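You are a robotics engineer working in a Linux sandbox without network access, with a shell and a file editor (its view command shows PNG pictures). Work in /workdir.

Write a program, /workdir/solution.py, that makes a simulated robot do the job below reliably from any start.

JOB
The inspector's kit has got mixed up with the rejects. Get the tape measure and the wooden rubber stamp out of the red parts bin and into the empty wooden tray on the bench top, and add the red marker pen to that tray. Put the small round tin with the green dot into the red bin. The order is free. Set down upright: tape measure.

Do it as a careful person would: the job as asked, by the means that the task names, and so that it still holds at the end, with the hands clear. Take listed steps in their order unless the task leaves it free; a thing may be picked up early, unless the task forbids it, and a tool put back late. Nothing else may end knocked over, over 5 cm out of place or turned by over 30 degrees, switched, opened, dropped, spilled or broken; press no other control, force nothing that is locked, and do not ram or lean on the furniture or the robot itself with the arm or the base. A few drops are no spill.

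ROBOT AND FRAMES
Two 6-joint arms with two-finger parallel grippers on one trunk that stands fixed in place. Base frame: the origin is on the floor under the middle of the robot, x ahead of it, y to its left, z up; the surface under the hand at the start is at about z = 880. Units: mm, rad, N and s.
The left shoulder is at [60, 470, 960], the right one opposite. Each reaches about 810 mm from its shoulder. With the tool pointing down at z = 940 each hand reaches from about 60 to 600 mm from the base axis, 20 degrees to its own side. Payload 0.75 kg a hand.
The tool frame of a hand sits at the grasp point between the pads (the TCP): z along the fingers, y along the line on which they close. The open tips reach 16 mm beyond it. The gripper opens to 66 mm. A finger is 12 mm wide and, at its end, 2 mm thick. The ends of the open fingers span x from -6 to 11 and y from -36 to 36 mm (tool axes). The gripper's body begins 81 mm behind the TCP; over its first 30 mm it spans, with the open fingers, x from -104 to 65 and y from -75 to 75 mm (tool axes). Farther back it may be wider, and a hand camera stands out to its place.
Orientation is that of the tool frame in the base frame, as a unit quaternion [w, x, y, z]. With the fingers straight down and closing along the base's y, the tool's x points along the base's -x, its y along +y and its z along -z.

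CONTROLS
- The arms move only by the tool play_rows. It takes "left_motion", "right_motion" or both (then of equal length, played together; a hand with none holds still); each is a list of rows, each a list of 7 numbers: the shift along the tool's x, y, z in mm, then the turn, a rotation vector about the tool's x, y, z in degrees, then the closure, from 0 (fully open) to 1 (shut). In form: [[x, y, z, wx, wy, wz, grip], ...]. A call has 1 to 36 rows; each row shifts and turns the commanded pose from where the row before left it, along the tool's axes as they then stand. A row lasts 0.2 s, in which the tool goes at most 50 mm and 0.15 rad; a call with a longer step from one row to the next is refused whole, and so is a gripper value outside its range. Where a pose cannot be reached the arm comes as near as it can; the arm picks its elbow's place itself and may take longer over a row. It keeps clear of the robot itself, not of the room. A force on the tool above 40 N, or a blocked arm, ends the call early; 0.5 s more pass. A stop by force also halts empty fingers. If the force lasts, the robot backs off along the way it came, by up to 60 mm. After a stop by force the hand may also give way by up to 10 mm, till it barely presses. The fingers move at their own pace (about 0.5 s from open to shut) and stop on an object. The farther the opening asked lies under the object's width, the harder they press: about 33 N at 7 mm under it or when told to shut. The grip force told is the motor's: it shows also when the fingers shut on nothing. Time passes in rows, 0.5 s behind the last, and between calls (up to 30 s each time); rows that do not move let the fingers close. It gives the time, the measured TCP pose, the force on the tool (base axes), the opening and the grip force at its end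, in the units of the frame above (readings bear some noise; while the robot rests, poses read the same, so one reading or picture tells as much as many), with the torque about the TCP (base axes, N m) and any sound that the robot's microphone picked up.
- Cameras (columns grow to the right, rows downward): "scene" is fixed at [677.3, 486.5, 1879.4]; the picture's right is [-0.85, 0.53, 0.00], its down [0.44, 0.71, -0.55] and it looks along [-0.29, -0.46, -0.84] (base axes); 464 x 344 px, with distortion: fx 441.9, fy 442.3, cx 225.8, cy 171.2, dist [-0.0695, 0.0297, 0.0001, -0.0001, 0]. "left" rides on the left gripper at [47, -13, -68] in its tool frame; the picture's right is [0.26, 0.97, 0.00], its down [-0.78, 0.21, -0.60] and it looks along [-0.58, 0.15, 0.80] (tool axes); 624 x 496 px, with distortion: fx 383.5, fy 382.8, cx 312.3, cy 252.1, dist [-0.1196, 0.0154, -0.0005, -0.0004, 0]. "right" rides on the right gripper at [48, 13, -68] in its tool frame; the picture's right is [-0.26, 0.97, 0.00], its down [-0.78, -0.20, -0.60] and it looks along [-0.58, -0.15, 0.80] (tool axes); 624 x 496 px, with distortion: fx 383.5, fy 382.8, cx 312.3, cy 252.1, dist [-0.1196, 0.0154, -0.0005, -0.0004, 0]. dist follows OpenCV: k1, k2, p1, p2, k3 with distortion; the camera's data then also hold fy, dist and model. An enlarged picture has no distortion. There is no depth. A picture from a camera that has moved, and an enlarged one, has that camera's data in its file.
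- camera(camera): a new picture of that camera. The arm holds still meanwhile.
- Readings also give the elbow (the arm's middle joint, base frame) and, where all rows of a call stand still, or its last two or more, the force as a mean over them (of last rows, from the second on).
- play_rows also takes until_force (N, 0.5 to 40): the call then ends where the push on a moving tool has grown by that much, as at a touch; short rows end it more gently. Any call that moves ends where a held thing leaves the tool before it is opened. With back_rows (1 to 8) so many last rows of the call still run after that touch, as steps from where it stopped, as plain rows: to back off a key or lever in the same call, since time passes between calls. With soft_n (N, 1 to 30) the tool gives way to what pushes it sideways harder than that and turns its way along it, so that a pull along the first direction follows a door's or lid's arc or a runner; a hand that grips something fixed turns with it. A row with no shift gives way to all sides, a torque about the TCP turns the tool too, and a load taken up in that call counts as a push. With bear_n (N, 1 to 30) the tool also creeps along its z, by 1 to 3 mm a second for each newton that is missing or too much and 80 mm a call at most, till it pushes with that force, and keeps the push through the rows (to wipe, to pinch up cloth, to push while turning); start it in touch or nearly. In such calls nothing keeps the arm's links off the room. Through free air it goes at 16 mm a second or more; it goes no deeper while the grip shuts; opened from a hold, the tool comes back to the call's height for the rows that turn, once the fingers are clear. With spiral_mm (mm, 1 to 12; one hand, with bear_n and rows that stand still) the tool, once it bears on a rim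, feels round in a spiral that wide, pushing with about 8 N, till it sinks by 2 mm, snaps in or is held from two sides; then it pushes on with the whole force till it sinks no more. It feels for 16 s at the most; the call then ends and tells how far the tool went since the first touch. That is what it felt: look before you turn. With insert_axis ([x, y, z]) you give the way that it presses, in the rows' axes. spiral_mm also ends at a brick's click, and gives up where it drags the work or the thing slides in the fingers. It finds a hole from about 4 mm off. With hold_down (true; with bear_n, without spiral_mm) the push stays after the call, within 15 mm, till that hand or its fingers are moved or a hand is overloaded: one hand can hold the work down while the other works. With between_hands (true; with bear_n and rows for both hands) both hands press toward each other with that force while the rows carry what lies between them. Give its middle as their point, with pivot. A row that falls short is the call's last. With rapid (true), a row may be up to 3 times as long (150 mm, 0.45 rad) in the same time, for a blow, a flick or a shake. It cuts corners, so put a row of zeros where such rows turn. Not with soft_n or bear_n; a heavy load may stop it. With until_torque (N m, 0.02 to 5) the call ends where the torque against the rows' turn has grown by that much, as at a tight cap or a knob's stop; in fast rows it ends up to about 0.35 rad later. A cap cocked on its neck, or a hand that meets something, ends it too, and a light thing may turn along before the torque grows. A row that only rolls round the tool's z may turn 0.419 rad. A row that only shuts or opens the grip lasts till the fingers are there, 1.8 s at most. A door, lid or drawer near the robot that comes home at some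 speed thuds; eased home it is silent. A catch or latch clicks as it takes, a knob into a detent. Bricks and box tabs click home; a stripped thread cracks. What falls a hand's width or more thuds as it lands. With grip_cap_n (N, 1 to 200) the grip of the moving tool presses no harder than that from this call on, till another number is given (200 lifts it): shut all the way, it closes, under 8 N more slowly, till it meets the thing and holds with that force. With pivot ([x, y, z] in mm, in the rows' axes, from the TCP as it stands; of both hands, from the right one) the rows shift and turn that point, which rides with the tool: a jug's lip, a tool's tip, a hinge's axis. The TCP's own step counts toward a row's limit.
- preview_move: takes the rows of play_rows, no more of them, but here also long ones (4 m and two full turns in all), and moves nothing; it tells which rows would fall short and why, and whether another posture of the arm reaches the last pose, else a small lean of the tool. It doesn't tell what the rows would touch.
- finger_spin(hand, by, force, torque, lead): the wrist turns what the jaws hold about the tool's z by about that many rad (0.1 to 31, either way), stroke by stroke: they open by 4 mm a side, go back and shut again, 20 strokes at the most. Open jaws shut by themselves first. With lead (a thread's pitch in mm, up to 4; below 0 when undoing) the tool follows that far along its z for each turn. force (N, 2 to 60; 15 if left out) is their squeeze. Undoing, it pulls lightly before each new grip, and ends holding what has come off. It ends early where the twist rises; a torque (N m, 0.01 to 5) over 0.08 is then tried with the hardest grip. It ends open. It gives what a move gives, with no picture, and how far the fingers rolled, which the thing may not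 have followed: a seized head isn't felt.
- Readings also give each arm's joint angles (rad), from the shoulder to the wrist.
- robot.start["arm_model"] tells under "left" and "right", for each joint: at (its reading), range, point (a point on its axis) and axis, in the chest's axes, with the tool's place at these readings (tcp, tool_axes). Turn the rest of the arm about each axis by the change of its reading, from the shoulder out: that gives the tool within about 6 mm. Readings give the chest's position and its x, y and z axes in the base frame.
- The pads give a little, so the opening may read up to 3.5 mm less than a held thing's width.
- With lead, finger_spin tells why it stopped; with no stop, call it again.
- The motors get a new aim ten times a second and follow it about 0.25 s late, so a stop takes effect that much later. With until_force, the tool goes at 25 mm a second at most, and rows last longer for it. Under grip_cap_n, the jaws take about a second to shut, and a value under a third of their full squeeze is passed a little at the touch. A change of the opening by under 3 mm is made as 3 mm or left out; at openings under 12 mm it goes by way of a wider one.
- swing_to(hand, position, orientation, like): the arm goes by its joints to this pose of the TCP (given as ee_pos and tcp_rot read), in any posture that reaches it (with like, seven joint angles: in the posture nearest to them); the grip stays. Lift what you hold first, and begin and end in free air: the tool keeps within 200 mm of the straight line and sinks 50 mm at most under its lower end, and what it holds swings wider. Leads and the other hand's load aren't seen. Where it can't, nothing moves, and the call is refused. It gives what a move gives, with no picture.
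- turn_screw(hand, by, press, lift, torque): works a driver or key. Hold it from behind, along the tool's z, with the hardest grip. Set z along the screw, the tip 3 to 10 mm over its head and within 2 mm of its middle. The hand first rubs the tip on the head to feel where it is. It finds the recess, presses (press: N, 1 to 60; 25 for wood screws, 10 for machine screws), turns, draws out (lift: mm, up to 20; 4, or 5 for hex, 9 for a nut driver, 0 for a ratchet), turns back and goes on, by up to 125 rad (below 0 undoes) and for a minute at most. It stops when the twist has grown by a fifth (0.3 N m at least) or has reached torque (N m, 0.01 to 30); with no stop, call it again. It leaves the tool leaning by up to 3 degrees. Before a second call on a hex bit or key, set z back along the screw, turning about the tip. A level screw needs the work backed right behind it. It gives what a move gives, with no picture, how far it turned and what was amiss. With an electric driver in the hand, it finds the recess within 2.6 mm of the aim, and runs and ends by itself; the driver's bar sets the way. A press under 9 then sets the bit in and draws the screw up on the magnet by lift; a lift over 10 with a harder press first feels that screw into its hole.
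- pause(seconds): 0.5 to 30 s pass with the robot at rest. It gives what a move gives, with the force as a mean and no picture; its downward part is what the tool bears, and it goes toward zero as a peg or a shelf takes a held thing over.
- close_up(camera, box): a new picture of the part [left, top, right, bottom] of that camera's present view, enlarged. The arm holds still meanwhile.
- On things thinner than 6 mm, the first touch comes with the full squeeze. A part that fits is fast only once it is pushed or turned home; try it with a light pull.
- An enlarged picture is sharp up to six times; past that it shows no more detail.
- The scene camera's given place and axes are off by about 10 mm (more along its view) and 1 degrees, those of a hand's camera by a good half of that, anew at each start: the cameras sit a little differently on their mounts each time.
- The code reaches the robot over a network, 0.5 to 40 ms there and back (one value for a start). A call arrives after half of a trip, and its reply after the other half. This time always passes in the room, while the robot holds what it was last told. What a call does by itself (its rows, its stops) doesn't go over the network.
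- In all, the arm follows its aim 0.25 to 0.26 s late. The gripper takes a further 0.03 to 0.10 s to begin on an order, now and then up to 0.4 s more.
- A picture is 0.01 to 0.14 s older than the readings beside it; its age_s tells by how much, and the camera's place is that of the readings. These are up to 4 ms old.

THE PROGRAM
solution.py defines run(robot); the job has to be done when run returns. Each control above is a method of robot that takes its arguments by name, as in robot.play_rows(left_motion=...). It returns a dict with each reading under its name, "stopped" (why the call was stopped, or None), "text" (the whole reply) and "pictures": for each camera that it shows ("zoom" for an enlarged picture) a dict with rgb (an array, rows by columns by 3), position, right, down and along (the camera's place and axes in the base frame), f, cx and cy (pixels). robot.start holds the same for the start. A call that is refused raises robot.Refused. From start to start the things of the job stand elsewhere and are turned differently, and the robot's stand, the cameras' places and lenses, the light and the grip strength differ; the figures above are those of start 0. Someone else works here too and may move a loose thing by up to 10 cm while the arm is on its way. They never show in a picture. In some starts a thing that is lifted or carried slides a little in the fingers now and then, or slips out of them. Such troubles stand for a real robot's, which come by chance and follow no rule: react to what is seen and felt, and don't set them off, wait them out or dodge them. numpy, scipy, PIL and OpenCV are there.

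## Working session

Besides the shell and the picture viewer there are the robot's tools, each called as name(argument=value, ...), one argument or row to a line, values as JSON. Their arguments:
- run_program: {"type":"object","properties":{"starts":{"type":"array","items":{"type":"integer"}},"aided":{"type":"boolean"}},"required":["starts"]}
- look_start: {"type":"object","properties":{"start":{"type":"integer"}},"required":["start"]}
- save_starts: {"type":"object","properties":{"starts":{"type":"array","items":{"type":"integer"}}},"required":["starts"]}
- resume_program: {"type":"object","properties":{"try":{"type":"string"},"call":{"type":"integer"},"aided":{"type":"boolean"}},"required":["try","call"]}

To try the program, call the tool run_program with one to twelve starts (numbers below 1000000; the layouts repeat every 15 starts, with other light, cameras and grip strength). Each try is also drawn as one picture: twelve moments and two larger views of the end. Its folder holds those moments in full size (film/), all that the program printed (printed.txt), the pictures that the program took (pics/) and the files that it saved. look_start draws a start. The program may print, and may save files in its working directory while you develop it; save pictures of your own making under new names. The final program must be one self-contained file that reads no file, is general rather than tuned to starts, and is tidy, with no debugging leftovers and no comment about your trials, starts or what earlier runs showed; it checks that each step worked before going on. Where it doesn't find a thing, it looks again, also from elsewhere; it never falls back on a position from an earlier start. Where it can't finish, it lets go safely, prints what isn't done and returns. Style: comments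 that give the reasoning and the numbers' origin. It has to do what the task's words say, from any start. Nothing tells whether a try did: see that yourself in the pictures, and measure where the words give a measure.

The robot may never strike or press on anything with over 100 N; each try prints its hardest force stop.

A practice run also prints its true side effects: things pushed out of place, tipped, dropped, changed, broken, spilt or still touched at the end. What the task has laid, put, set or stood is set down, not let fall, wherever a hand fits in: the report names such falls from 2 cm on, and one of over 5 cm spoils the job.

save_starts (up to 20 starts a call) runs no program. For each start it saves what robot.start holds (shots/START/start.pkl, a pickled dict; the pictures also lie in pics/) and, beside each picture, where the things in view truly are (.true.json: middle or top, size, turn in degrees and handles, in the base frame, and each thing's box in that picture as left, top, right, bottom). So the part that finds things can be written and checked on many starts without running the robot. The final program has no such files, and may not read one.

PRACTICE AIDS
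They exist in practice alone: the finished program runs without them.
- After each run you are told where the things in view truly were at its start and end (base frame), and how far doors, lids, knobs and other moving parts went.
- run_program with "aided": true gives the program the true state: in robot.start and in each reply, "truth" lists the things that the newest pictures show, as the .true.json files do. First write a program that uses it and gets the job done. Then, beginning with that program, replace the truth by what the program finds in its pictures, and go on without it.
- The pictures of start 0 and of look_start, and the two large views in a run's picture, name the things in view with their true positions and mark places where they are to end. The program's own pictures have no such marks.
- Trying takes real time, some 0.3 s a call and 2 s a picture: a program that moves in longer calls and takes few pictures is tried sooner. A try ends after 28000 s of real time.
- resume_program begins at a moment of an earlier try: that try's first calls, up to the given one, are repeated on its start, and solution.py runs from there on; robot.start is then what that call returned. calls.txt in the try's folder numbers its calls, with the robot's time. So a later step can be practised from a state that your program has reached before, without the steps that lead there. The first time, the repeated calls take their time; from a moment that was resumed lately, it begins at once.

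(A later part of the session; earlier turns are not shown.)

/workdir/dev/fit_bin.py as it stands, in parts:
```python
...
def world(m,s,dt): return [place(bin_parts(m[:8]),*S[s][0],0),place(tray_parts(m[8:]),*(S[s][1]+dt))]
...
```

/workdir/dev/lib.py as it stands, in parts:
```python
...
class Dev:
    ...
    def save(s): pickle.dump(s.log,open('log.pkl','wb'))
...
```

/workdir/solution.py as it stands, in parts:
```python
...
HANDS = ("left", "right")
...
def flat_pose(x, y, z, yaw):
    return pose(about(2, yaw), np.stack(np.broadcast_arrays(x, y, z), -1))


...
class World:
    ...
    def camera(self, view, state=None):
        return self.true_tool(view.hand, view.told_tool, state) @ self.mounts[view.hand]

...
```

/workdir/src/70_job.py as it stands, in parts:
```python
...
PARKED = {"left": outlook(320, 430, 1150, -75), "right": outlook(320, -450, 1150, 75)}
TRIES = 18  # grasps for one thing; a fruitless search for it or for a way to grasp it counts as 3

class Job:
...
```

View /workdir/runs/050_start332/film.png

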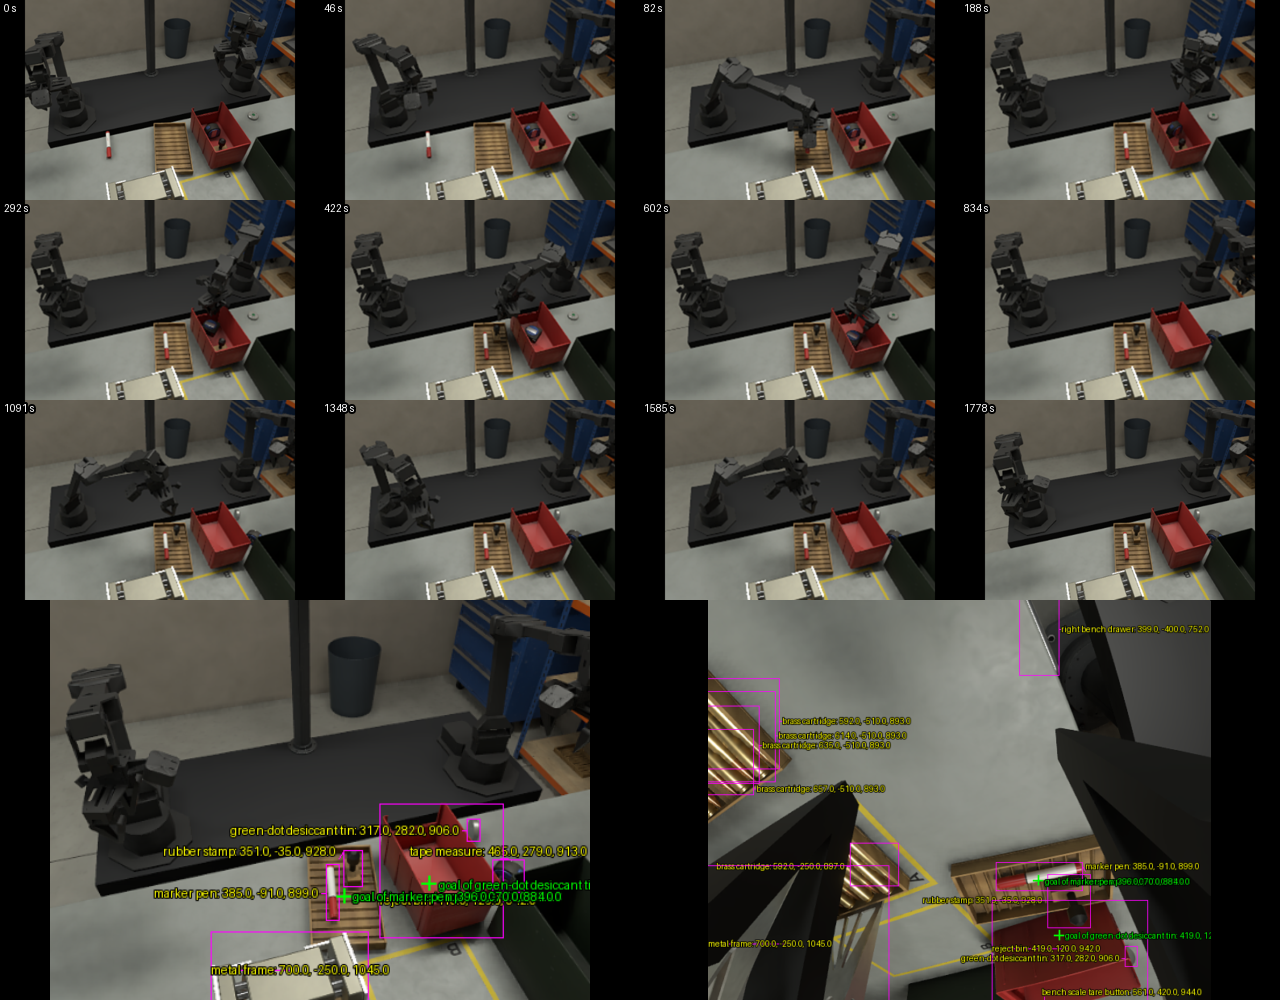

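```bash
cd /workdir && cp solution.py solution_050.py; grep camera runs/050_start332/calls.txt | awk '{printf "%s@%s ",$1,$2}' | cut -c1-2600; echo; ls runs/050_start332/pics/*.png | xargs -n1 basename | sed 's/.png//' | tr '\n' ' ' | cut -c1-1500; sed -n 150,208p solution.py
```

```text
3@5.6 6@11.4 10@25.2 15@41.7 18@49.5 20@54.0 23@61.1 26@68.9 30@74.3 36@83.5 46@95.6 51@133.0 53@135.3 58@141.4 67@157.1 71@192.0 76@210.7 85@236.3 91@257.0 98@279.8 107@312.1 117@344.0 121@372.9 123@374.8 129@382.1 136@400.9 151@417.1 157@434.0 165@454.1 174@480.9 178@499.5 188@526.4 190@545.1 193@574.2 196@579.4 200@603.3 202@612.8 206@626.9 211@642.0 216@655.7 219@670.5 222@683.6 231@702.8 238@722.6 254@739.7 258@751.1 264@758.7 270@775.7 284@791.2 290@802.0 295@816.7 299@821.9 309@840.7 313@856.4 321@866.4 327@878.0 338@891.0 343@903.7 348@909.8 357@927.7 360@934.5 362@937.1 366@945.1 371@958.5 376@971.2 381@983.3 386@997.5 391@1013.8 397@1027.8 402@1038.4 406@1060.1 412@1083.5 417@1103.4 420@1110.0 423@1113.9 427@1121.7 432@1134.8 437@1147.6 442@1159.7 447@1173.9 452@1190.7 457@1203.7 462@1214.0 468@1229.0 472@1247.1 477@1262.3 480@1269.1 483@1273.2 486@1280.0 491@1293.3 496@1306.4 501@1318.2 506@1332.7 511@1349.4 516@1362.3 521@1372.9 527@1394.4 532@1417.4 537@1437.7 540@1444.3 542@1447.3 545@1453.7 550@1466.7 555@1479.0 560@1490.7 565@1504.8 570@1521.4 575@1534.5 580@1549.3 585@1563.3 590@1581.8 597@1599.2 600@1605.9 603@1609.8 607@1617.8 612@1630.5 617@1643.0 622@1654.7 627@1668.9 632@1685.5 637@1698.6 642@1709.2 646@1723.1 651@1741.5 657@1757.9 662@1771.0 

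000_left 000_right 000_scene 004_left 008_right 013_left 020_right 024_right 027_right 031_right 035_right 040_right 048_right 060_right 067_left 069_left 075_left 086_left 091_left 097_left 108_left 115_left 123_left 134_left 146_left 151_left 153_left 159_left 167_left 182_left 189_left 198_left 208_left 213_left 224_left 226_left 230_left 233_left 238_left 240_left 244_left 250_left 255_left 259_left 262_left 271_left 279_left 295_left 300_left 306_left 312_left 327_left 333_left 338_left 342_left 353_left 357_left 365_left 371_left 383_left 388_left 393_left 403_left 406_left 408_right 412_left 417_right 422_left 428_right 433_left 438_right 444_left 450_right 454_left 460_right 466_left 469_left 472_right 476_left 481_right 486_left 492_right 497_left 502_right 507_left 513_right 519_left 523_right 528_left 531_left 534_right 538_left 543_right 548_left 553_right 558_left 564_right 569_left 574_right 580_left 585_right 591_left 594_left 596_right 599_left 604_right 609_left 614_right 620_left 625_right 630_left 635_right 640_left 645_right 653_left 656_left 659_right 663_left 668_right 673_left 678_right 684_left 689_right 694_left 699_right 703_left 708_right 715_left 720_right 
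    both, arc = (-1, 1), (0, 45, 90)
    walls = [[corner(sx, sy, z, a) for sx in both for sy in both for z in (3, 4) for a in arc],
             [corner(1, sy, z, a) for sy in both for z in (3, 125) for a in arc],
             [corner(-1, sy, z, a) for sy in both for z in (3, 71) for a in arc],
             box((104, 114), (-68, 68), (107, 119))]  # the lip inside the back wall
    for sy in both:
        walls.append([corner(sx, sy, z, 90, inset)
                      for sx in both for z in (3, 125) for inset in (0, 3)])
        walls.append([corner(-1, sy, z, a) for z in (3, 125) for a in arc]
                     + [[corner(-1, sy, z, 0)[0], sy * 63, z] for z in (3, 125)])
    label = Solid(box((-117.5, -114), (-54, 54), (35, 63)), "label")
    return [Solid(wall, "red") for wall in walls] + [label]


def tray_shape():
    """249 x 145 x 27; the floor reaches up to the tops of the thin ribs that cross it."""
    x, y = 124.6, 72.7
    walls = [box((-x, x), (-y, y), (0, FLOORS["tray"]))]
    for s in (-1, 1):
        walls += [box((s * 118, s * x), (-y, y), (0, 27.3)),
                  box((-x, x), (s * 68, s * y), (0, 27.3))]
    return [Solid(wall, "wood") for wall in walls]


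def rod(radius, start, end):
    return lathe((radius, start), (radius, end))[:, [2, 0, 1]] + [0, 0, 9]


FLOORS = {"bin": 4.0, "tray": 9.0}  # what things stand on, above the bench
INSIDE = {"bin": (110.0, 69.0), "tray": (118.0, 68.0)}  # half length and width at the floor
TAPE_SIDE = np.vstack([circle(33.5) + [0, 33.5], [(-35, 0), (35, 0), (35, 24), (-35, 24)]])
SHAPES = {
    "bin": bin_shape(),
    "tray": tray_shape(),
    "tape": [Solid(slab(TAPE_SIDE, (-16, 16)), "case"),
             Solid(slab(circle(25) + [0, 33.5], (-17.5, -16)), "face"),
             Solid(slab(circle(25) + [0, 33.5], (16, 17.5)), "face"),
             Solid(slab([(16, 64), (18, 66), (29, 56), (27, 54)], (-6, 6)), "face")],
    "stamp": [Solid(lathe((13.3, 52), (13.3, 69), (5, 78)), "knob"),
              Solid(lathe((6, 22), (6, 52)), "knob"),
              Solid(box((-31, 31), (-15, 15), (0, 22)), "block")],
    "pen": [Solid(rod(9, 20.5, 67.5), "cap"), Solid(rod(8.5, -61, 20.5), "barrel"),
            Solid(rod(8, -67.5, -61), "cap")],
    "tin": [Solid(lathe((7.7, 13.8), (7.7, 14)), "dot"),
            Solid(lathe((26, 0), (26, 14)), "metal")],
}
CORNERS = {name: np.vstack([solid.corners for solid in shape]) for name, shape in SHAPES.items()}
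MIDDLES = {name: (corners.min(0) + corners.max(0)) / 2 for name, corners in CORNERS.items()}
SHELLS = {name: np.vstack([solid.shell(9) for solid in shape]) for name, shape in SHAPES.items()}
# The ways in which a thing can come to rest after a fall, besides standing on its foot.
FALLEN = {"tape": [*about(0, np.radians([90, -90, 55, -55]))],  # flat; leaning on something
          "stamp": [about(0, np.pi / 2), about(1, 1.88)],  # on the block's side; on its end
          "tin": [about(0, np.pi)]}
# The equipment along the back of the bench, as keep-out boxes in the frame of the bin.
EQUIPMENT = [Solid(box((111, 450), (50, 600), (0, 190))),  # green can, scale
             Solid(box((205, 450), (-470, -270), (0, 340))),  # metal frame
             Solid(box((150, 450), (-900, 50), (0, 45)))]  # filled trays
BENCH_FRONT = -170.0  # in that frame too
LANDMARKS = ("bin", "tray")
```

```bash
cd /workdir && cat > dev/sheet.py <<'E'
import sys
from PIL import Image, ImageDraw
import numpy as np
run,cols,w=sys.argv[1],int(sys.argv[2]),int(sys.argv[3]); names=sys.argv[4:]; h=w*496//624
W=Image.new('RGB',(w*cols,h*(-(-len(names)//cols))))
import glob
for i,n in enumerate(names):
    f=glob.glob(f'/workdir/runs/{run}/pics/{n}_*.png')[0]
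    im=Image.fromarray((255*(np.array(Image.open(f).convert('RGB'))/255.)**0.7).astype(np.uint8)).resize((w,h)); ImageDraw.Draw(im).text((4,4),n,fill=(255,255,0)); W.paste(im,((i%cols)*w,(i//cols)*h))
W.save('/workdir/viz/sheet.png')
E
python3 dev/sheet.py 050_start332 6 300 067 075 086 091 097 108 115 123 134 146 151 153 159 167 182 189 198 208 213 224 226 230 233 238 240 244 250 255 259 262 271 279 295 300 306 312
```

```text
(no output)
```

View /workdir/viz/sheet.png

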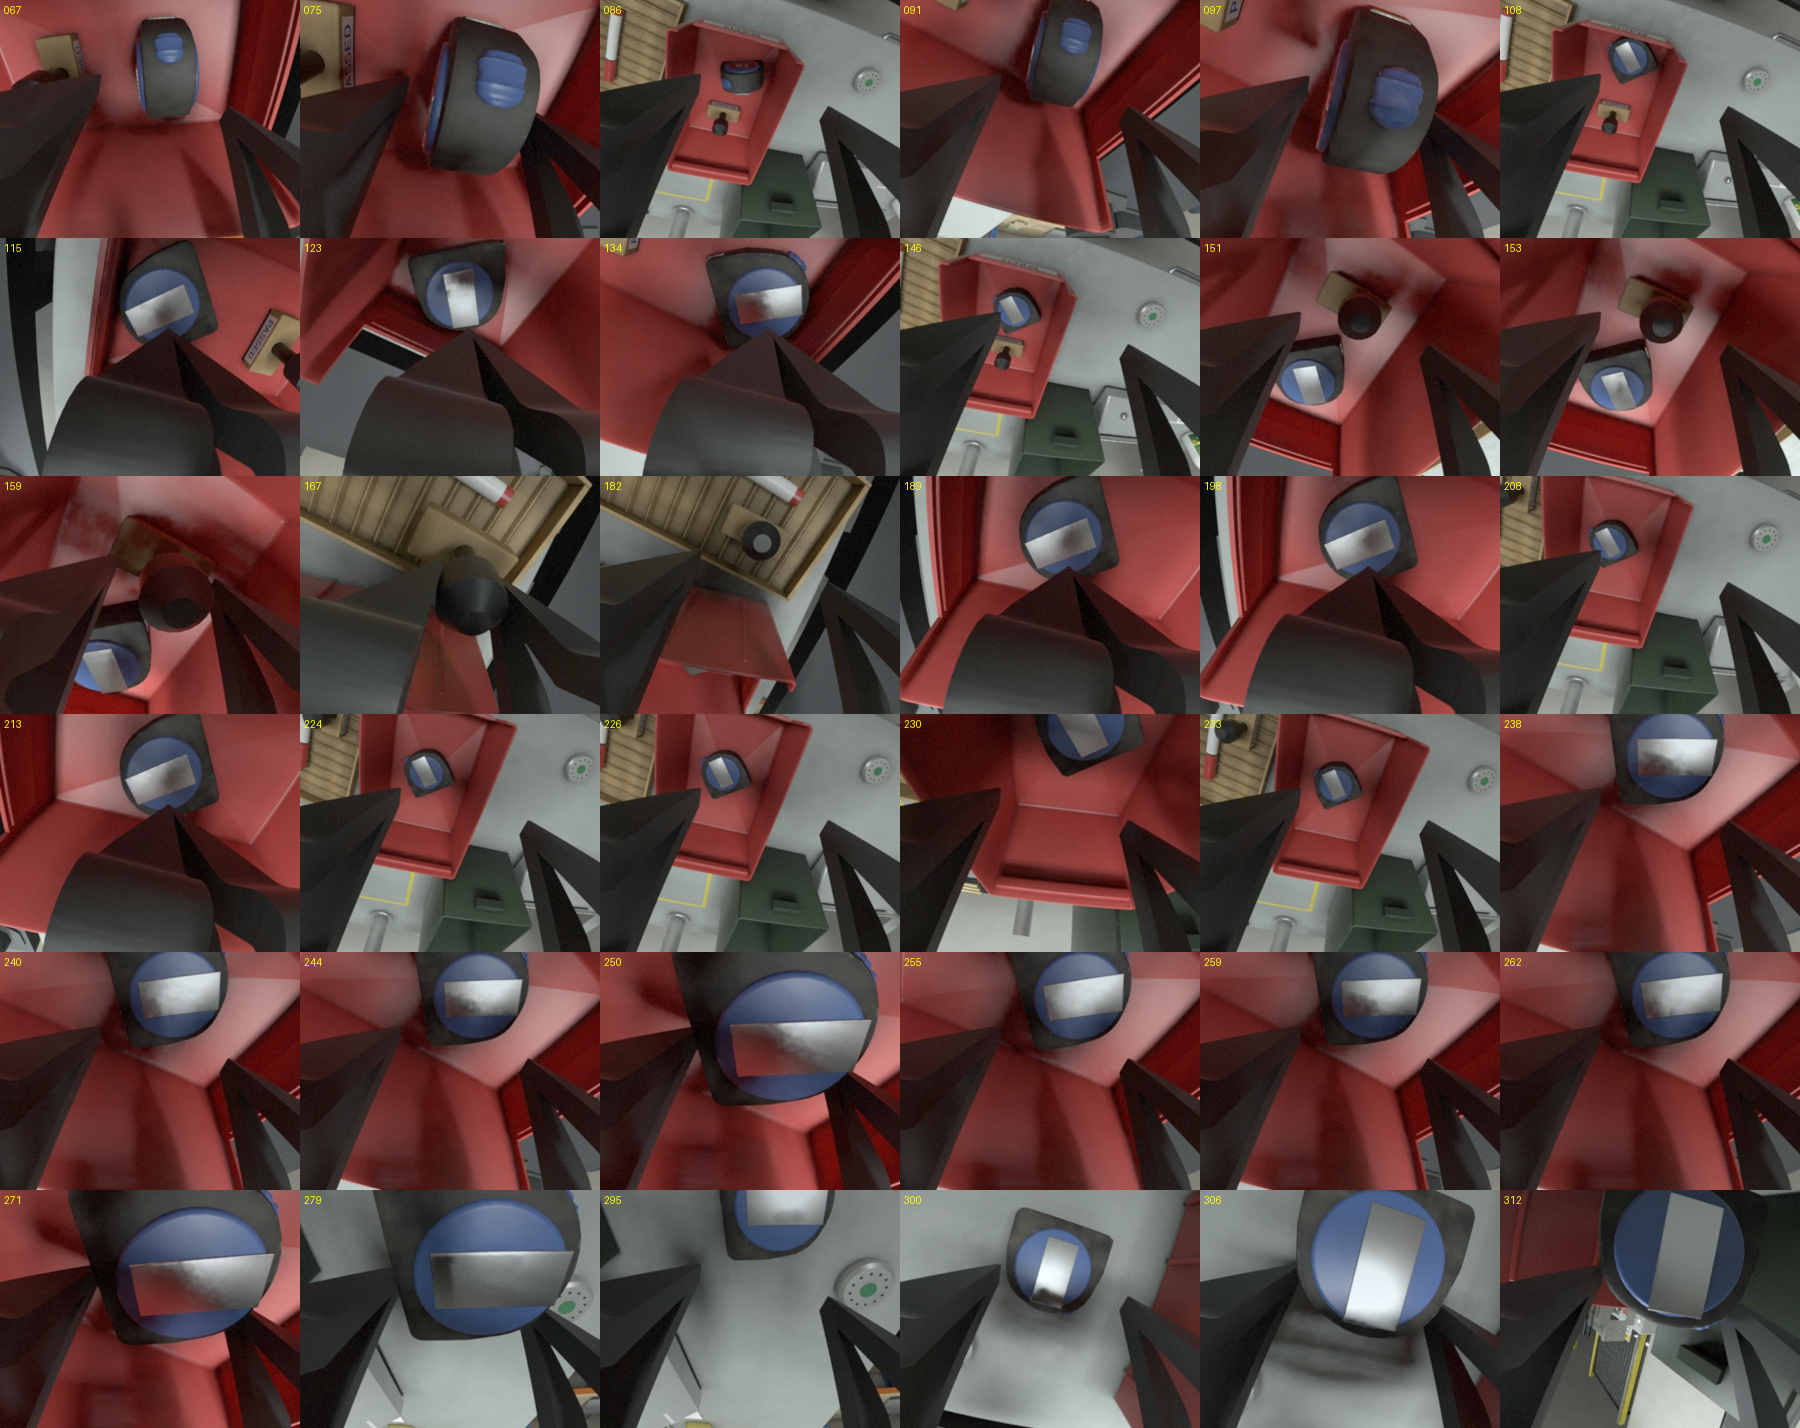

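```bash
cd /workdir && python3 dev/sheet.py 050_start332 6 300 327 333 338 342 353 357 365 371 383 388 393 403 406 408 412 417 422 428 433 438 444 450 454 460
```

```text
(no output)
```

View /workdir/viz/sheet.png

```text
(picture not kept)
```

```bash
cd /workdir && sed -n 560,1008p solution.py
```

```text
CONVINCING = {"bin": 1.0, "tray": 0.8, "tape": 1.15, "stamp": 0.8, "pen": 1.0, "tin": 0.7}
# The turns to search, where not all are: a parts bin has its open front toward the worker.
YAWS = {"bin": range(-60, 61, 30), "tray": range(0, 180, 30), "tin": [0]}


def bodies_of(name, frame):
    return [apply(frame, solid.corners) for solid in SHAPES[name]]


def middle_of(name, frame):
    return apply(frame, MIDDLES[name][None])[0]


def evidence_for(view, name, poses, anchor):
    """For each of the thing's colours, how far each pixel speaks for (up to 1) or against (down
    to -1) such a part being there. What the known ground shows anyway says nothing for it."""
    m = view.maps
    if name in LANDMARKS:
        colour = SHAPES[name][0].colour
        return {colour: 2 * m[colour] - 1, "label": 0 * m[colour]}
    others = {other: view.mask(bodies_of(other, frame), 2)
              for other, frame in poses.items() if other != name}
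    nowhere = np.zeros_like(view.valid)
    in_bin, in_tray = others.pop("bin", nowhere), others.pop("tray", nowhere)
    contained = in_bin | in_tray
    bench = view.mask([apply(anchor, box((BENCH_FRONT, 150), (-800, 500), [0]))])
    bench &= ~view.mask([apply(anchor, EQUIPMENT[0].corners)])
    taken = np.any([~(contained | bench), *others.values()], axis=0)
    plain, blue = m["plain"], m["blue"]
    dark = m["dark"] * (1 - 0.4 * np.maximum(m["red"], m["wood"]))  # not just ground in shadow
    foreign = np.where(contained, 2 * plain - 1, plain - 1)  # grey says nothing on the bench
    glossy = np.minimum(1.3 * dark, 1)  # under the lamp, the black case looks mid-grey
    case = 2 * np.max([glossy, blue, plain * contained], axis=0) - 1
    evidence = {
        "case": case - blue / 2,
        "face": case / 2 + blue,
        "knob": 2 * np.maximum(dark, 0.7 * plain * contained) - 1 - 2 * blue,
        "block": np.minimum(2 * np.maximum(m["wood"], plain * in_bin) - 1, ~in_tray | in_bin),
        "cap": np.minimum(2 * m["red"] - 1, ~in_bin),
        "barrel": foreign + (1 - 2 * dark) * plain / 4,
        "dot": 2 * m["green"] - 1,
        "metal": foreign + m["warm"] * plain * ~contained - m["green"],
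    }
    return {solid.colour: np.clip(evidence[solid.colour], -1, ~taken) for solid in SHAPES[name]}


def blobs(view, evidence, part, count=3):
    """Pixels where a patch of the part's size stands out, best first. They are looked for on a
    plan of the bench in 3 mm cells, where that size is the same everywhere."""
    x, y = np.meshgrid(np.arange(150, 600, 3.0), np.arange(-620, 620, 3.0))
    points = np.stack([x, y, np.full(x.shape, BENCH_Z + part.corners[:, 2].mean())], -1)
    pixels = view.project(points)
    plan = view.sample(np.maximum(evidence, 0) * view.free, pixels)
    size = np.sort(np.ptp(part.corners, axis=0))[1] / 3
    contrast = cv2.GaussianBlur(plan, (0, 0), size / 4) - cv2.GaussianBlur(plan, (0, 0), size)
    peaks = (contrast > 0.1) & (contrast == cv2.dilate(contrast, np.ones((int(size) + 9,) * 2)))
    return pixels[peaks][np.argsort(-contrast[peaks])[:count]]


class Matcher:
    """Scores poses of a thing by painting its parts over the evidence in a window that reaches
    span mm beyond the given poses. The window has 200 cells along its longer side at the most."""

    def __init__(self, view, name, evidence, frames, span, hidden):
        self.view, self.name = view, name
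        self.splits = np.cumsum([len(solid.corners) for solid in SHAPES[name]])[:-1]
        self.colours = list(evidence)[::1 if frames[0][2, 2] > -0.9 else -1]  # the tin on its lid
        self.labels = [3 + self.colours.index(solid.colour) for solid in SHAPES[name]]
        pixels = view.project(apply(np.array(frames), CORNERS[name])).reshape(-1, 2)
        per_mm = view.f / max(view.in_camera(middle_of(name, frames[0]))[2], 60)
        margin, size = span * per_mm + 10, np.array(view.valid.shape[::-1])
        self.origin = np.clip(pixels.min(0) - margin, -size / 2, size)
        extent = np.clip(pixels.max(0) + margin, self.origin + 20, 1.5 * size) - self.origin
        self.scale = min(200 / extent.max(), 1.5)
        self.shape = tuple((extent[::-1] * self.scale).astype(int))
        # Layer 0 is unpainted. Layer 1 is a halo round the thing, where its main colour must end.
        # Layer 2 is its outline, which must lie on an edge within the shapes' error of 1.5 mm.
        # Layers 3 and 4 are its main and its second colour.
        main, second = (evidence[colour] for colour in self.colours)
        on_edge = np.exp(-(view.to_edge / (0.7 + 0.8 * per_mm + 0.7 / self.scale)) ** 2)
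        layers = np.array([
            cv2.warpAffine((layer * (view.free & ~hidden)).astype(np.float32),
                           np.c_[np.eye(2), -self.origin] * self.scale, self.shape[::-1]).ravel()
            for layer in (1, -np.maximum(main, 0), 2 * on_edge - 1, main, second)])
        self.seen, self.layers = layers[0], layers

    def paint(self, frame):
        """The cells that the thing covers in a pose, and the layer that each of them shows."""
        points = apply(frame, CORNERS[self.name])
        depths = np.split(self.view.in_camera(points)[:, 2], self.splits)
        rims = []
        for part, depth in zip(np.split(points, self.splits), depths):
            part = part if depth.min() > 12 else self.view.silhouette(part)
            pixels = -np.ones((1, 2)) * 999 if part is None else self.view.project(part)
            rims.append(cv2.convexHull(((pixels - self.origin) * self.scale * 8).astype(np.int32)))
        label = np.zeros(self.shape, np.uint8)
        cv2.polylines(label, rims, True, 1, thickness=10, shift=3)
        cv2.polylines(label, rims, True, 2, thickness=2, shift=3)
        for k in np.argsort([-depth.mean() for depth in depths]):
            cv2.fillConvexPoly(label, rims[k], self.labels[k], shift=3)
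        cells = np.flatnonzero(label)
        return cells, label.ravel()[cells]

    def score(self, frame):
        """The evidence for a pose. Each layer counts by its mean, so that a large shadow does
        not outweigh a small coloured part; only parts that are very small count less."""
        cells, labels = self.paint(frame)
        sums, sizes = (np.bincount(labels, w, 5) for w in (self.layers[labels, cells], None))
        sizes[3:] += sizes[3:].sum() // 8
        return sums / (sizes + 1) @ (0, 0.3, 0.5, 1, 0.7)

    def climb(self, frame, moves, step):
        """The best pose that is reached by the moves, each a function of pose and step."""
        best = self.score(frame)
        for _ in range(8):
            before = best
            for move in moves:
                for tried in (move(frame, step), move(frame, -step)):
                    score = self.score(tried)
                    if score > best:
                        frame, best = tried, score
                        break
            if best == before:
                break
        return best, frame

    def search(self, frames, moves, step, finest=0.5):
        """Climbs from the best few poses in ever finer steps, dropping half of them each time."""
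        frames = sorted(frames, key=self.score)[-8:]
        while step >= finest:
            climbed = sorted((self.climb(frame, moves, step) for frame in frames),
                             key=lambda result: -result[0])
            frames, step = [frame for _, frame in climbed[:(len(climbed) + 1) // 2]], step / 2
        return self.judge(frames[0])

    def judge(self, frame):
        """Whether the evidence bears a pose out, and what share of the thing is in sight. The
        limits lie between the means found at the things' places and those at empty places."""
        cells, labels = self.paint(frame)
        sums, seen, sizes = (np.bincount(labels, weights, 5) for weights in (
            self.layers[labels, cells], self.seen[cells], None))
        halo, edges, main, second = sums[1:] / (seen[1:] + 1)
        # The containers and the tin's dot are told by their colour alone. Its bare underside has
        # no second colour, and has to stand out from what is round it instead.
        if self.colours[0] in ("red", "wood", "dot"):
            quality = 2 * main
        else:
            quality = edges + main + (1.5 * halo if self.colours[0] == "metal" else second)
        quality *= main > -0.15 and second > -0.35
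        share = min(seen[3:].sum() / (sizes[3:].sum() + 1), 1.5 * seen[3] / (sizes[3] + 1))
        return Verdict(self.score(frame), frame, quality, share)


# ------------------------------------------------------------------------------- world model

# An arm's errors: six joint offsets, the base's shift, the tool's shift and turn. Their spreads
# were measured against the bin and tray; the drift lets the fit follow what this model omits.
ARM_SPREAD = np.repeat([0.012, 0.04, 3.0, 0.7, 0.005], 3)
DRIFT = np.r_[np.tile(np.repeat([0, 0, 0, 0.15, 0.0005], 3), 2), np.tile([0.3, 0.3, 0.002], 2)]
SLOTS = {"left": slice(0, 15), "right": slice(15, 30), "bin": slice(30, 33), "tray": slice(33, 36)}
OVERVIEW_Z = BENCH_Z + 280  # from lower down, a camera sees too little of a landmark to find it


def told_pose(readings, hand):
    w, x, y, z = readings[hand + "_tcp_rot"]
    return pose(Rotation.from_quat([x, y, z, w]).as_matrix(), readings[hand + "_ee_pos"])


def is_leaning(frame):
    return 0.1 < frame[2, 2] < 0.9


class World:
    """A Kalman filter over the arms' errors and the landmarks, and the things' last poses."""

    def __init__(self, first_pictures):
        self.first_pictures = first_pictures
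        self.state = np.zeros(36)
        self.covariance = np.diag(np.r_[ARM_SPREAD, ARM_SPREAD, np.ones(6)] ** 2)
        self.poses = {}
        self.lost = {}  # the last poses of things that were then not seen there
        self.unsettled = {}  # things handled and not set down since, with views of how they lie
        self.tried = []  # the tool poses of all grasps so far
        self.bin_to_anchor = np.eye(4)
        self.told_mounts, self.mounts, self.greys = {}, {}, {}

    @property
    def last_poses(self):
        return {**self.lost, **self.poses}

    @property
    def anchor(self):
        """Where the bin stood at first, which places the bench's edge and the equipment."""
        return self.last_poses["bin"] @ self.bin_to_anchor if "bin" in self.last_poses else None

    def supposing(self, name, frame):
        """The world as it would be with a thing moved."""
        world = copy(self)
        world.poses = {**self.poses, name: frame}
        return world

    def lose(self, name):
        if name in self.poses:
            self.lost[name] = self.poses.pop(name)

    def disturb(self, name):
        """Forgets how a thing lies, as the fingers have been at it."""
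        self.lose(name)
        self.unsettled[name] = []

    def settle(self, name, frame):
        """Sets a pose. What lies in a container goes along with it."""
        for other in LABELS:
            if other in self.poses and self.container_of(other, self.poses[other]) == name:
                self.poses[other] = frame @ inv(self.last_poses[name]) @ self.poses[other]
        self.poses[name] = frame
        self.lost.pop(name, None)

    def container_of(self, name, frame):
        """The container that the middle of a thing in this pose is over, if any."""
        for container in LANDMARKS:
            if container in self.last_poses:
                local = middle_of(name, inv(self.last_poses[container]) @ frame)
                if (np.abs(local[:2]) < INSIDE[container]).all():
                    return container
        return None

    def share_inside(self, name, frame, container):
        """How much of a thing in this pose lies between the container's walls."""
        local = apply(inv(self.last_poses[container]) @ frame, SHELLS[name])
        return (np.abs(local[:, :2]) < np.add(INSIDE[container], 4)).all(1).mean()

    def is_possible(self, name, frame):
        """Rules out look-alikes: the bin turned round, a tray among the equipment or in the bin,
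        a lean on nothing, and a dark gap between walls, as no tall thing stands across a wall."""
        if name == "bin":
            return frame[0, 0] > 0.4
        if name == "tray":
            return ("bin" in self.poses and (inv(self.anchor) @ frame)[0, 3] < 120
                    and self.share_inside(name, frame, "bin") < 0.1)
        if is_leaning(frame):
            return abs(min(solid.gap(apply(inv(self.poses[other]) @ frame, SHELLS[name])).min()
                           for other in set(self.poses) - {name}
                           for solid in SHAPES[other][other in LANDMARKS:])) < 6
        return name not in ("tape", "stamp") or not any(
            0.1 < self.share_inside(name, frame, container) < 0.85
            for container in LANDMARKS if container in self.poses)

    def resting(self, name, frame):
        """The pose, moved up or down on to what lies under it."""
        if name in LANDMARKS:
            return frame
        floor = BENCH_Z + FLOORS.get(self.container_of(name, frame), 0)
        return raised(frame, floor - apply(frame, CORNERS[name])[:, 2].min())

    # Calibration

    def true_tool(self, hand, told, state=None):
        error = (self.state if state is None else state)[SLOTS[hand]]
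        return (pose(place=error[6:9]) @ forward(hand, inverse(hand, told)[0] + error[:6])
                @ pose(rot(error[12:]), error[9:12]))

    def told_tool(self, hand, true):
        error = self.state[SLOTS[hand]]
        bare = pose(place=-error[6:9]) @ true @ inv(pose(rot(error[12:]), error[9:12]))
        return forward(hand, inverse(hand, bare)[0] - error[:6])

    def camera(self, view, state=None):
        return self.true_tool(view.hand, view.told_tool, state) @ self.mounts[view.hand]

    def landmark(self, name, state):
        x, y, yaw = state[SLOTS[name]]
        return flat_pose(x, y, BENCH_Z, yaw)

    def observe(self, hand, picture, told_tool, gap, load):
        """Turns a hand camera's picture into a calibrated view, and learns from it. The load is
        the bodies that the hand holds, in the tool frame."""
        view = View(picture, self.greys.get(hand))
        told_mount = self.told_mounts.setdefault(hand, inv(told_tool) @ view.camera)
        view.hand, view.told_tool = hand, view.camera @ inv(told_mount)  # as the picture was taken
        if hand not in self.mounts:
            views = [View(self.first_pictures[hand], view.grey), view]
            self.mounts[hand], self.greys[hand] = fit_mount(views, told_mount, gap), view.grey
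        view.camera = self.mounts[hand]
        view.free = view.valid & ~view.mask(finger_corners(gap, -55) + root_corners(gap), 4)
        view.covered = view.mask(load, 30)
        prior = self.state, self.covariance + np.diag(DRIFT ** 2)
        self.calibrate(view, *prior)
        for name in LANDMARKS:
            if name in self.poses and self.has_moved(view, name):
                self.lose(name)
                self.calibrate(view, *prior)
        for name in LANDMARKS:
            if name not in self.poses and view.camera[2, 3] > OVERVIEW_Z:
                self.enter_landmark(view, name, *prior)
        return view

    def enter_landmark(self, view, name, state, covariance):
        """Finds a landmark, enters it in the prior as 25 mm and 0.1 rad unsure, and fits anew."""
        frame, slot = self.find(view, name).frame, SLOTS[name]
        if frame is not None:
            state[slot] = [*frame[:2, 3], yaw_of(frame)]
            covariance[slot], covariance[:, slot] = 0, 0
            covariance[slot, slot] = np.diag([25, 25, 0.1]) ** 2
            if name == "bin" and self.tried:  # before the work, it is only a better first sight
                self.bin_to_anchor = inv(frame) @ self.anchor
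            self.settle(name, frame)
            self.calibrate(view, state, covariance)

    def has_moved(self, view, name):
        """Whether the landmark fits its place badly, and another one better. In its place it
        scores 0.6 to 1.1 times the share of it that is in sight."""
        known = self.poses[name]
        matcher = self.matcher(view, name, [known], 110)
        there = matcher.judge(known)
        if there.share < 0.35 or there.score > 0.45 * there.share:
            return False
        nearby = matcher.search([known], self.slides(name), 24, 6)
        return max(nearby.score, self.find(view, name).score) > there.score + 0.15

    def spread(self, view, names):
        """How unsure it is, in pixels, where the landmarks show in the view."""
        def pixels(state):
            view.camera = self.camera(view, state)
            return np.concatenate([view.project(self.landmark(name, state)[:3, 3] + [0, 0, 30])
                                   for name in names])

        moved = np.array([pixels(self.state + column)
                          for column in np.linalg.cholesky(self.covariance).T * 0.01])
        return 100 * np.linalg.norm(moved - pixels(self.state), axis=0).max()

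    def calibrate(self, view, state, covariance):
        """Fits the state, from this prior, to the landmarks' outlines, from coarse to fine."""
        def misfit(state):
            view.camera = self.camera(view, state)
            return np.concatenate([
                ((view.project(apply(self.landmark(name, state), points)) - found) * normals).sum(1)
                for name, (points, normals, found) in matches.items()])

        def adopt(state, covariance):
            self.state, self.covariance = state, covariance
            view.camera = self.camera(view)
            for name in set(LANDMARKS) & set(self.poses):
                self.settle(name, self.landmark(name, state))

        adopt(state, covariance)
        names = [name for name in LANDMARKS if name in self.poses
                 and (view.mask(bodies_of(name, self.poses[name])) & view.free).sum() > 2000]
        if not names:
            return
        red, wood, rgb = view.maps["red"], view.maps["wood"], view.rgb
        clear = view.free & ~view.covered & ~view.mask(
            [body for name in LABELS if name in self.poses
             for body in bodies_of(name, self.poses[name])], 3)
        # Where the two overlap in the picture, the step between them is the nearer one's edge.
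        nearer = min(names, key=lambda name: distance(self.poses[name], view.camera))
        steps = {"bin": (red * clear, (1 - red) * (1 - wood * (nearer == "tray")) * clear,
                         rgb[..., 0] - rgb[..., 1]),
                 "tray": (wood * clear, (1 - wood) * (1 - red) * ramp(rgb.max(2), 35, 55) * clear,
                          rgb[..., 0] - rgb[..., 2])}
        widest = 4 + 3 * self.spread(view, names)
        for reach in [r for r in (60, 45, 30, 20, 13, 8, 5, 4) if r < 1.6 * widest]:
            view.camera, matches = self.camera(view), {}
            for name in names:
                points, normals, found = view.match(bodies_of(name, self.poses[name]),
                                                    *steps[name], reach)
                matches[name] = apply(inv(self.poses[name]), points), normals, found
            fitted, information = robust_fit(misfit, self.state, state, np.linalg.inv(covariance),
                                             max(reach / 5, 1.0))
            adopt(fitted, np.linalg.inv(information))

    # Things

    def matcher(self, view, name, frames, span, evidence=None):
        """A matcher that leaves out the pixels where something else stands in front."""
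        hidden, depth = view.covered.copy(), view.in_camera(middle_of(name, frames[0]))[2]
        for other in set(self.poses) - {name}:
            walls = SHAPES[other][other in LANDMARKS:]  # a floor hides nothing
            hidden |= view.depth_of(walls, self.poses[other]) < depth + 100 * (
                name in LANDMARKS and other in LABELS)
        evidence = evidence or evidence_for(view, name, self.poses, self.anchor)
        return Matcher(view, name, evidence, frames, span, hidden)

    def slides(self, name):
        """The ways in which a resting thing can move: along x, along y, round its main part."""
        def shift(direction):
            return lambda frame, step: self.resting(name, pose(place=step * direction) @ frame)

        def turn(frame, step):
            pivot = pose(place=apply(frame, SHAPES[name][0].corners).mean(0))
            return self.resting(name, pivot @ flat_pose(0, 0, 0, step / 70) @ inv(pivot) @ frame)

        return [shift(np.array([1, 0, 0])), shift(np.array([0, 1, 0])), turn][:3 - (name == "tin")]

    def around(self, name, frame, step):
        """The pose and its neighbours, which keep a search from sticking at the first edge."""
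        frames = [frame]
        for move in self.slides(name):
            frames += [move(frame, way * step) for frame in frames for way in (-1, 1)]
        return frames

    def refine(self, view, name, frame, evidence=None):
        """The verdict on the best pose near the given one."""
        step = 16 if name in LANDMARKS else 8
        verdict = self.matcher(view, name, [frame], 3 * step, evidence).search(
            self.around(name, frame, step), self.slides(name), step / 2)
        return verdict if self.is_possible(name, verdict.frame) else verdict._replace(quality=0)

    def sight(self, view, name):
        """Updates a thing's pose from a view, and tells whether the view shows the thing.
        A thing whose place is in plain sight and empty counts as lost until it is found."""
        verdict = NOTHING
        if name in self.poses:
            known = self.poses[name]
            share = self.matcher(view, name, [known], 0).judge(known).share
            if share > 0.25:
                verdict = self.refine(view, name, known)
            if verdict.quality < PLAUSIBLE or verdict.share < 0.25:
                if share < 0.6:
                    return False
                verdict = NOTHING
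                self.lose(name)
        doubtful = verdict.quality < CONVINCING[name] or name in self.unsettled
        if doubtful and not view.covered.any():
            # The known pose has a head start, lest it be swapped for itself turned round.
            verdict = verdict._replace(score=verdict.score + 0.03, quality=verdict.quality + 0.1)
            verdict = self.best_of(name, [verdict, self.find(view, name)])
        if verdict.frame is not None:
            self.settle(name, verdict.frame)
            self.unsettled.get(name, []).append(view)
        return verdict.frame is not None

    def best_of(self, name, verdicts):
        """The score favours poses that stand up in plain sight. After a fall that would be a
        prejudice, so then only what shows of each pose counts. A lying thing can pass for a
        standing one from one side, so the last three views are heard as well."""
        def merit(verdict):
            if name not in self.unsettled or verdict.frame is None:
                return verdict.score
            heard = [verdict] + [self.matcher(view, name, [verdict.frame], 0).judge(verdict.frame)
                                 for view in self.unsettled[name][-3:]]
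            return np.average([v.quality for v in heard], weights=[v.share for v in heard])

        return max(verdicts, key=merit)

    def candidates(self, view, name, stance, evidence):
        """The best rough poses in a stance, from where patches of the parts' colours are."""
        turns = pose(about(2, np.radians(YAWS.get(name, range(0, 360, 30)))) @ stance)
        parts, step, verdicts = SHAPES[name], 8, []
```

```bash
cd /workdir && cat > dev/resume.py <<'E'
# ---- DEV: begin from a resumed moment
_w2=Job.__init__
def _j2(s,r):
    st=dict(r.play_rows(left_motion=[[0]*7]*3, right_motion=[[0]*7]*3))
    st['pictures']={h:r.camera(camera=h)['pictures'][h] for h in HANDS}; r.start=st
    _w2(s,r)
    for n,p in _LOST.items(): s.world.lost[n]=flat_pose(*p,880,0); s.world.unsettled[n]=[]
Job.__init__=_j2
E
cat > mkr.sh <<'E'
#!/bin/bash
# dev build that begins from a resumed moment; $1 = python dict of lost things, $2 = extra python
cd /workdir; (cat src/*.py dev/trace.py; echo "_LOST=$1"; cat dev/resume.py; echo "$2") > solution.py; python3 -m py_compile solution.py && wc -l solution.py
E
chmod +x mkr.sh; sed -i 's/^TRIES = 18 /TRIES = 30 /' src/70_job.py; ./mkr.sh "{'tape':(350,120)}" "STAGES=(('tape','stamp'),)"; sed -n '88,92p' runs/050_start332/calls.txt; cat dev/tr.sh
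```

```text
1927 solution.py
88 255.2 s play_rows
89 256.1 s play_rows
90 257.0 s play_rows
91 257.0 s camera
92 268.1 s play_rows
#!/bin/bash
sed -E 's/ +/ /g' /workdir/runs/$1/trace.txt | awk -F'[][]' -v a=$2 -v b=$3 '$2>=a && $2<=b' | grep -v "${4:-XXXX}" | sed -E 's/ calls [0-9]+//; s/stopped in row//; s/the force on.*/force/' | cut -c1-${5:-140}
```

resume_program(
  try="050_start332",
  call=91,
  aided=true,
)

```text
start 332: the program ran to its end; ended at 873 s after 216 calls; force stops 0; side effects: tape measure tipped; picture: runs/051_start332/film.png
truly, at the start (base frame, mm): tape measure middle [380.0, 120.0, 917.0], turned -90.0 degrees; wooden tray top [395.0, -69.0, 884.0], turned 76.0 degrees; rubber stamp middle [465.0, 120.0, 923.0], turned -90.0 degrees; marker pen middle [305.0, -327.0, 889.0], turned -4.0 degrees; green-dot desiccant tin middle [329.0, 369.0, 887.0], turned -78.0 degrees; reject bin top [420.0, 120.0, 884.0], turned -90.0 degrees; reject bin middle [420.0, 120.0, 942.0], turned -90.0 degrees; brass cartridge middle [592.0, -510.0, 893.0], turned 3.0 degrees; empty wooden tray middle [395.0, -69.0, 893.0], turned 76.0 degrees; brass cartridge middle [614.0, -510.0, 893.0], turned 3.0 degrees; right bench drawer middle [399.0, -400.0, 752.0], slid to 0.0 (shut 0.0, open 360.0); bench scale tare button middle [561.0, 420.0, 944.0], slid to -0.0 (shut 0.0, open 2.0); brass cartridge middle [635.0, -510.0, 893.0], turned 3.0 degrees; brass cartridge middle [657.0, -510.0, 893.0], turned 3.0 degrees
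truly, at the end (base frame, mm): tape measure middle [391.0, 124.0, 900.0], turned -53.0 degrees; wooden tray top [395.0, -68.0, 884.0], turned 76.0 degrees; rubber stamp middle [333.0, -16.0, 928.0], turned -176.0 degrees; marker pen middle [384.0, -89.0, 899.0], turned -14.0 degrees; green-dot desiccant tin middle [329.0, 369.0, 887.0], turned -78.0 degrees; reject bin top [418.0, 121.0, 884.0], turned -90.0 degrees; bench scale tare button middle [561.0, 420.0, 944.0], slid to -0.0 (shut 0.0, open 2.0); brass cartridge middle [592.0, -510.0, 893.0], turned 3.0 degrees; brass cartridge middle [614.0, -510.0, 893.0], turned 3.0 degrees; reject bin middle [418.0, 121.0, 942.0], turned -90.0 degrees; right bench drawer middle [399.0, -400.0, 752.0], slid to 0.0 (shut 0.0, open 360.0); brass cartridge middle [592.0, -250.0, 897.0], turned 3.0 degrees; left bench drawer middle [399.0, 500.0, 752.0], slid to 0.0 (shut 0.0, open 360.0); brass cartridge middle [635.0, -510.0, 893.0], turned 3.0 degrees; brass cartridge middle [657.0, -510.0, 893.0], turned 3.0 degrees; metal frame middle [700.0, -250.0, 1045.0], turned -90.0 degrees
truly, parts that move: right bench drawer slides from 0 (shut) to 360 (open) mm: 0 at the start, 0 to 0 on the way, 0 at the end; bench scale tare button slides from 0 (shut) to 2 (open) mm: -0 at the start, -0 to -0 on the way, -0 at the end; left bench drawer slides from 0 (shut) to 360 (open) mm: 0 at the start, 0 to 0 on the way, 0 at the end
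the tape measure lies otherwise than planned for
the tape measure lies otherwise than planned for
the tape measure is not where it was
the tape measure lies otherwise than planned for
the tape measure is not between the fingers
the tape measure is not between the fingers
the tape measure is not between the fingers
the tape measure lies otherwise than planned for
the tape measure lies otherwise than planned for
the tape measure lies otherwise than planned for
the tape measure lies otherwise than planned for
the tape measure lies otherwise than planned for
the tape measure lies otherwise than planned for
the tape measure lies otherwise than planned for
Not done: the tape measure was not seen in its place in the tray.
Not done: the tin was not seen in its place in the bin.
```

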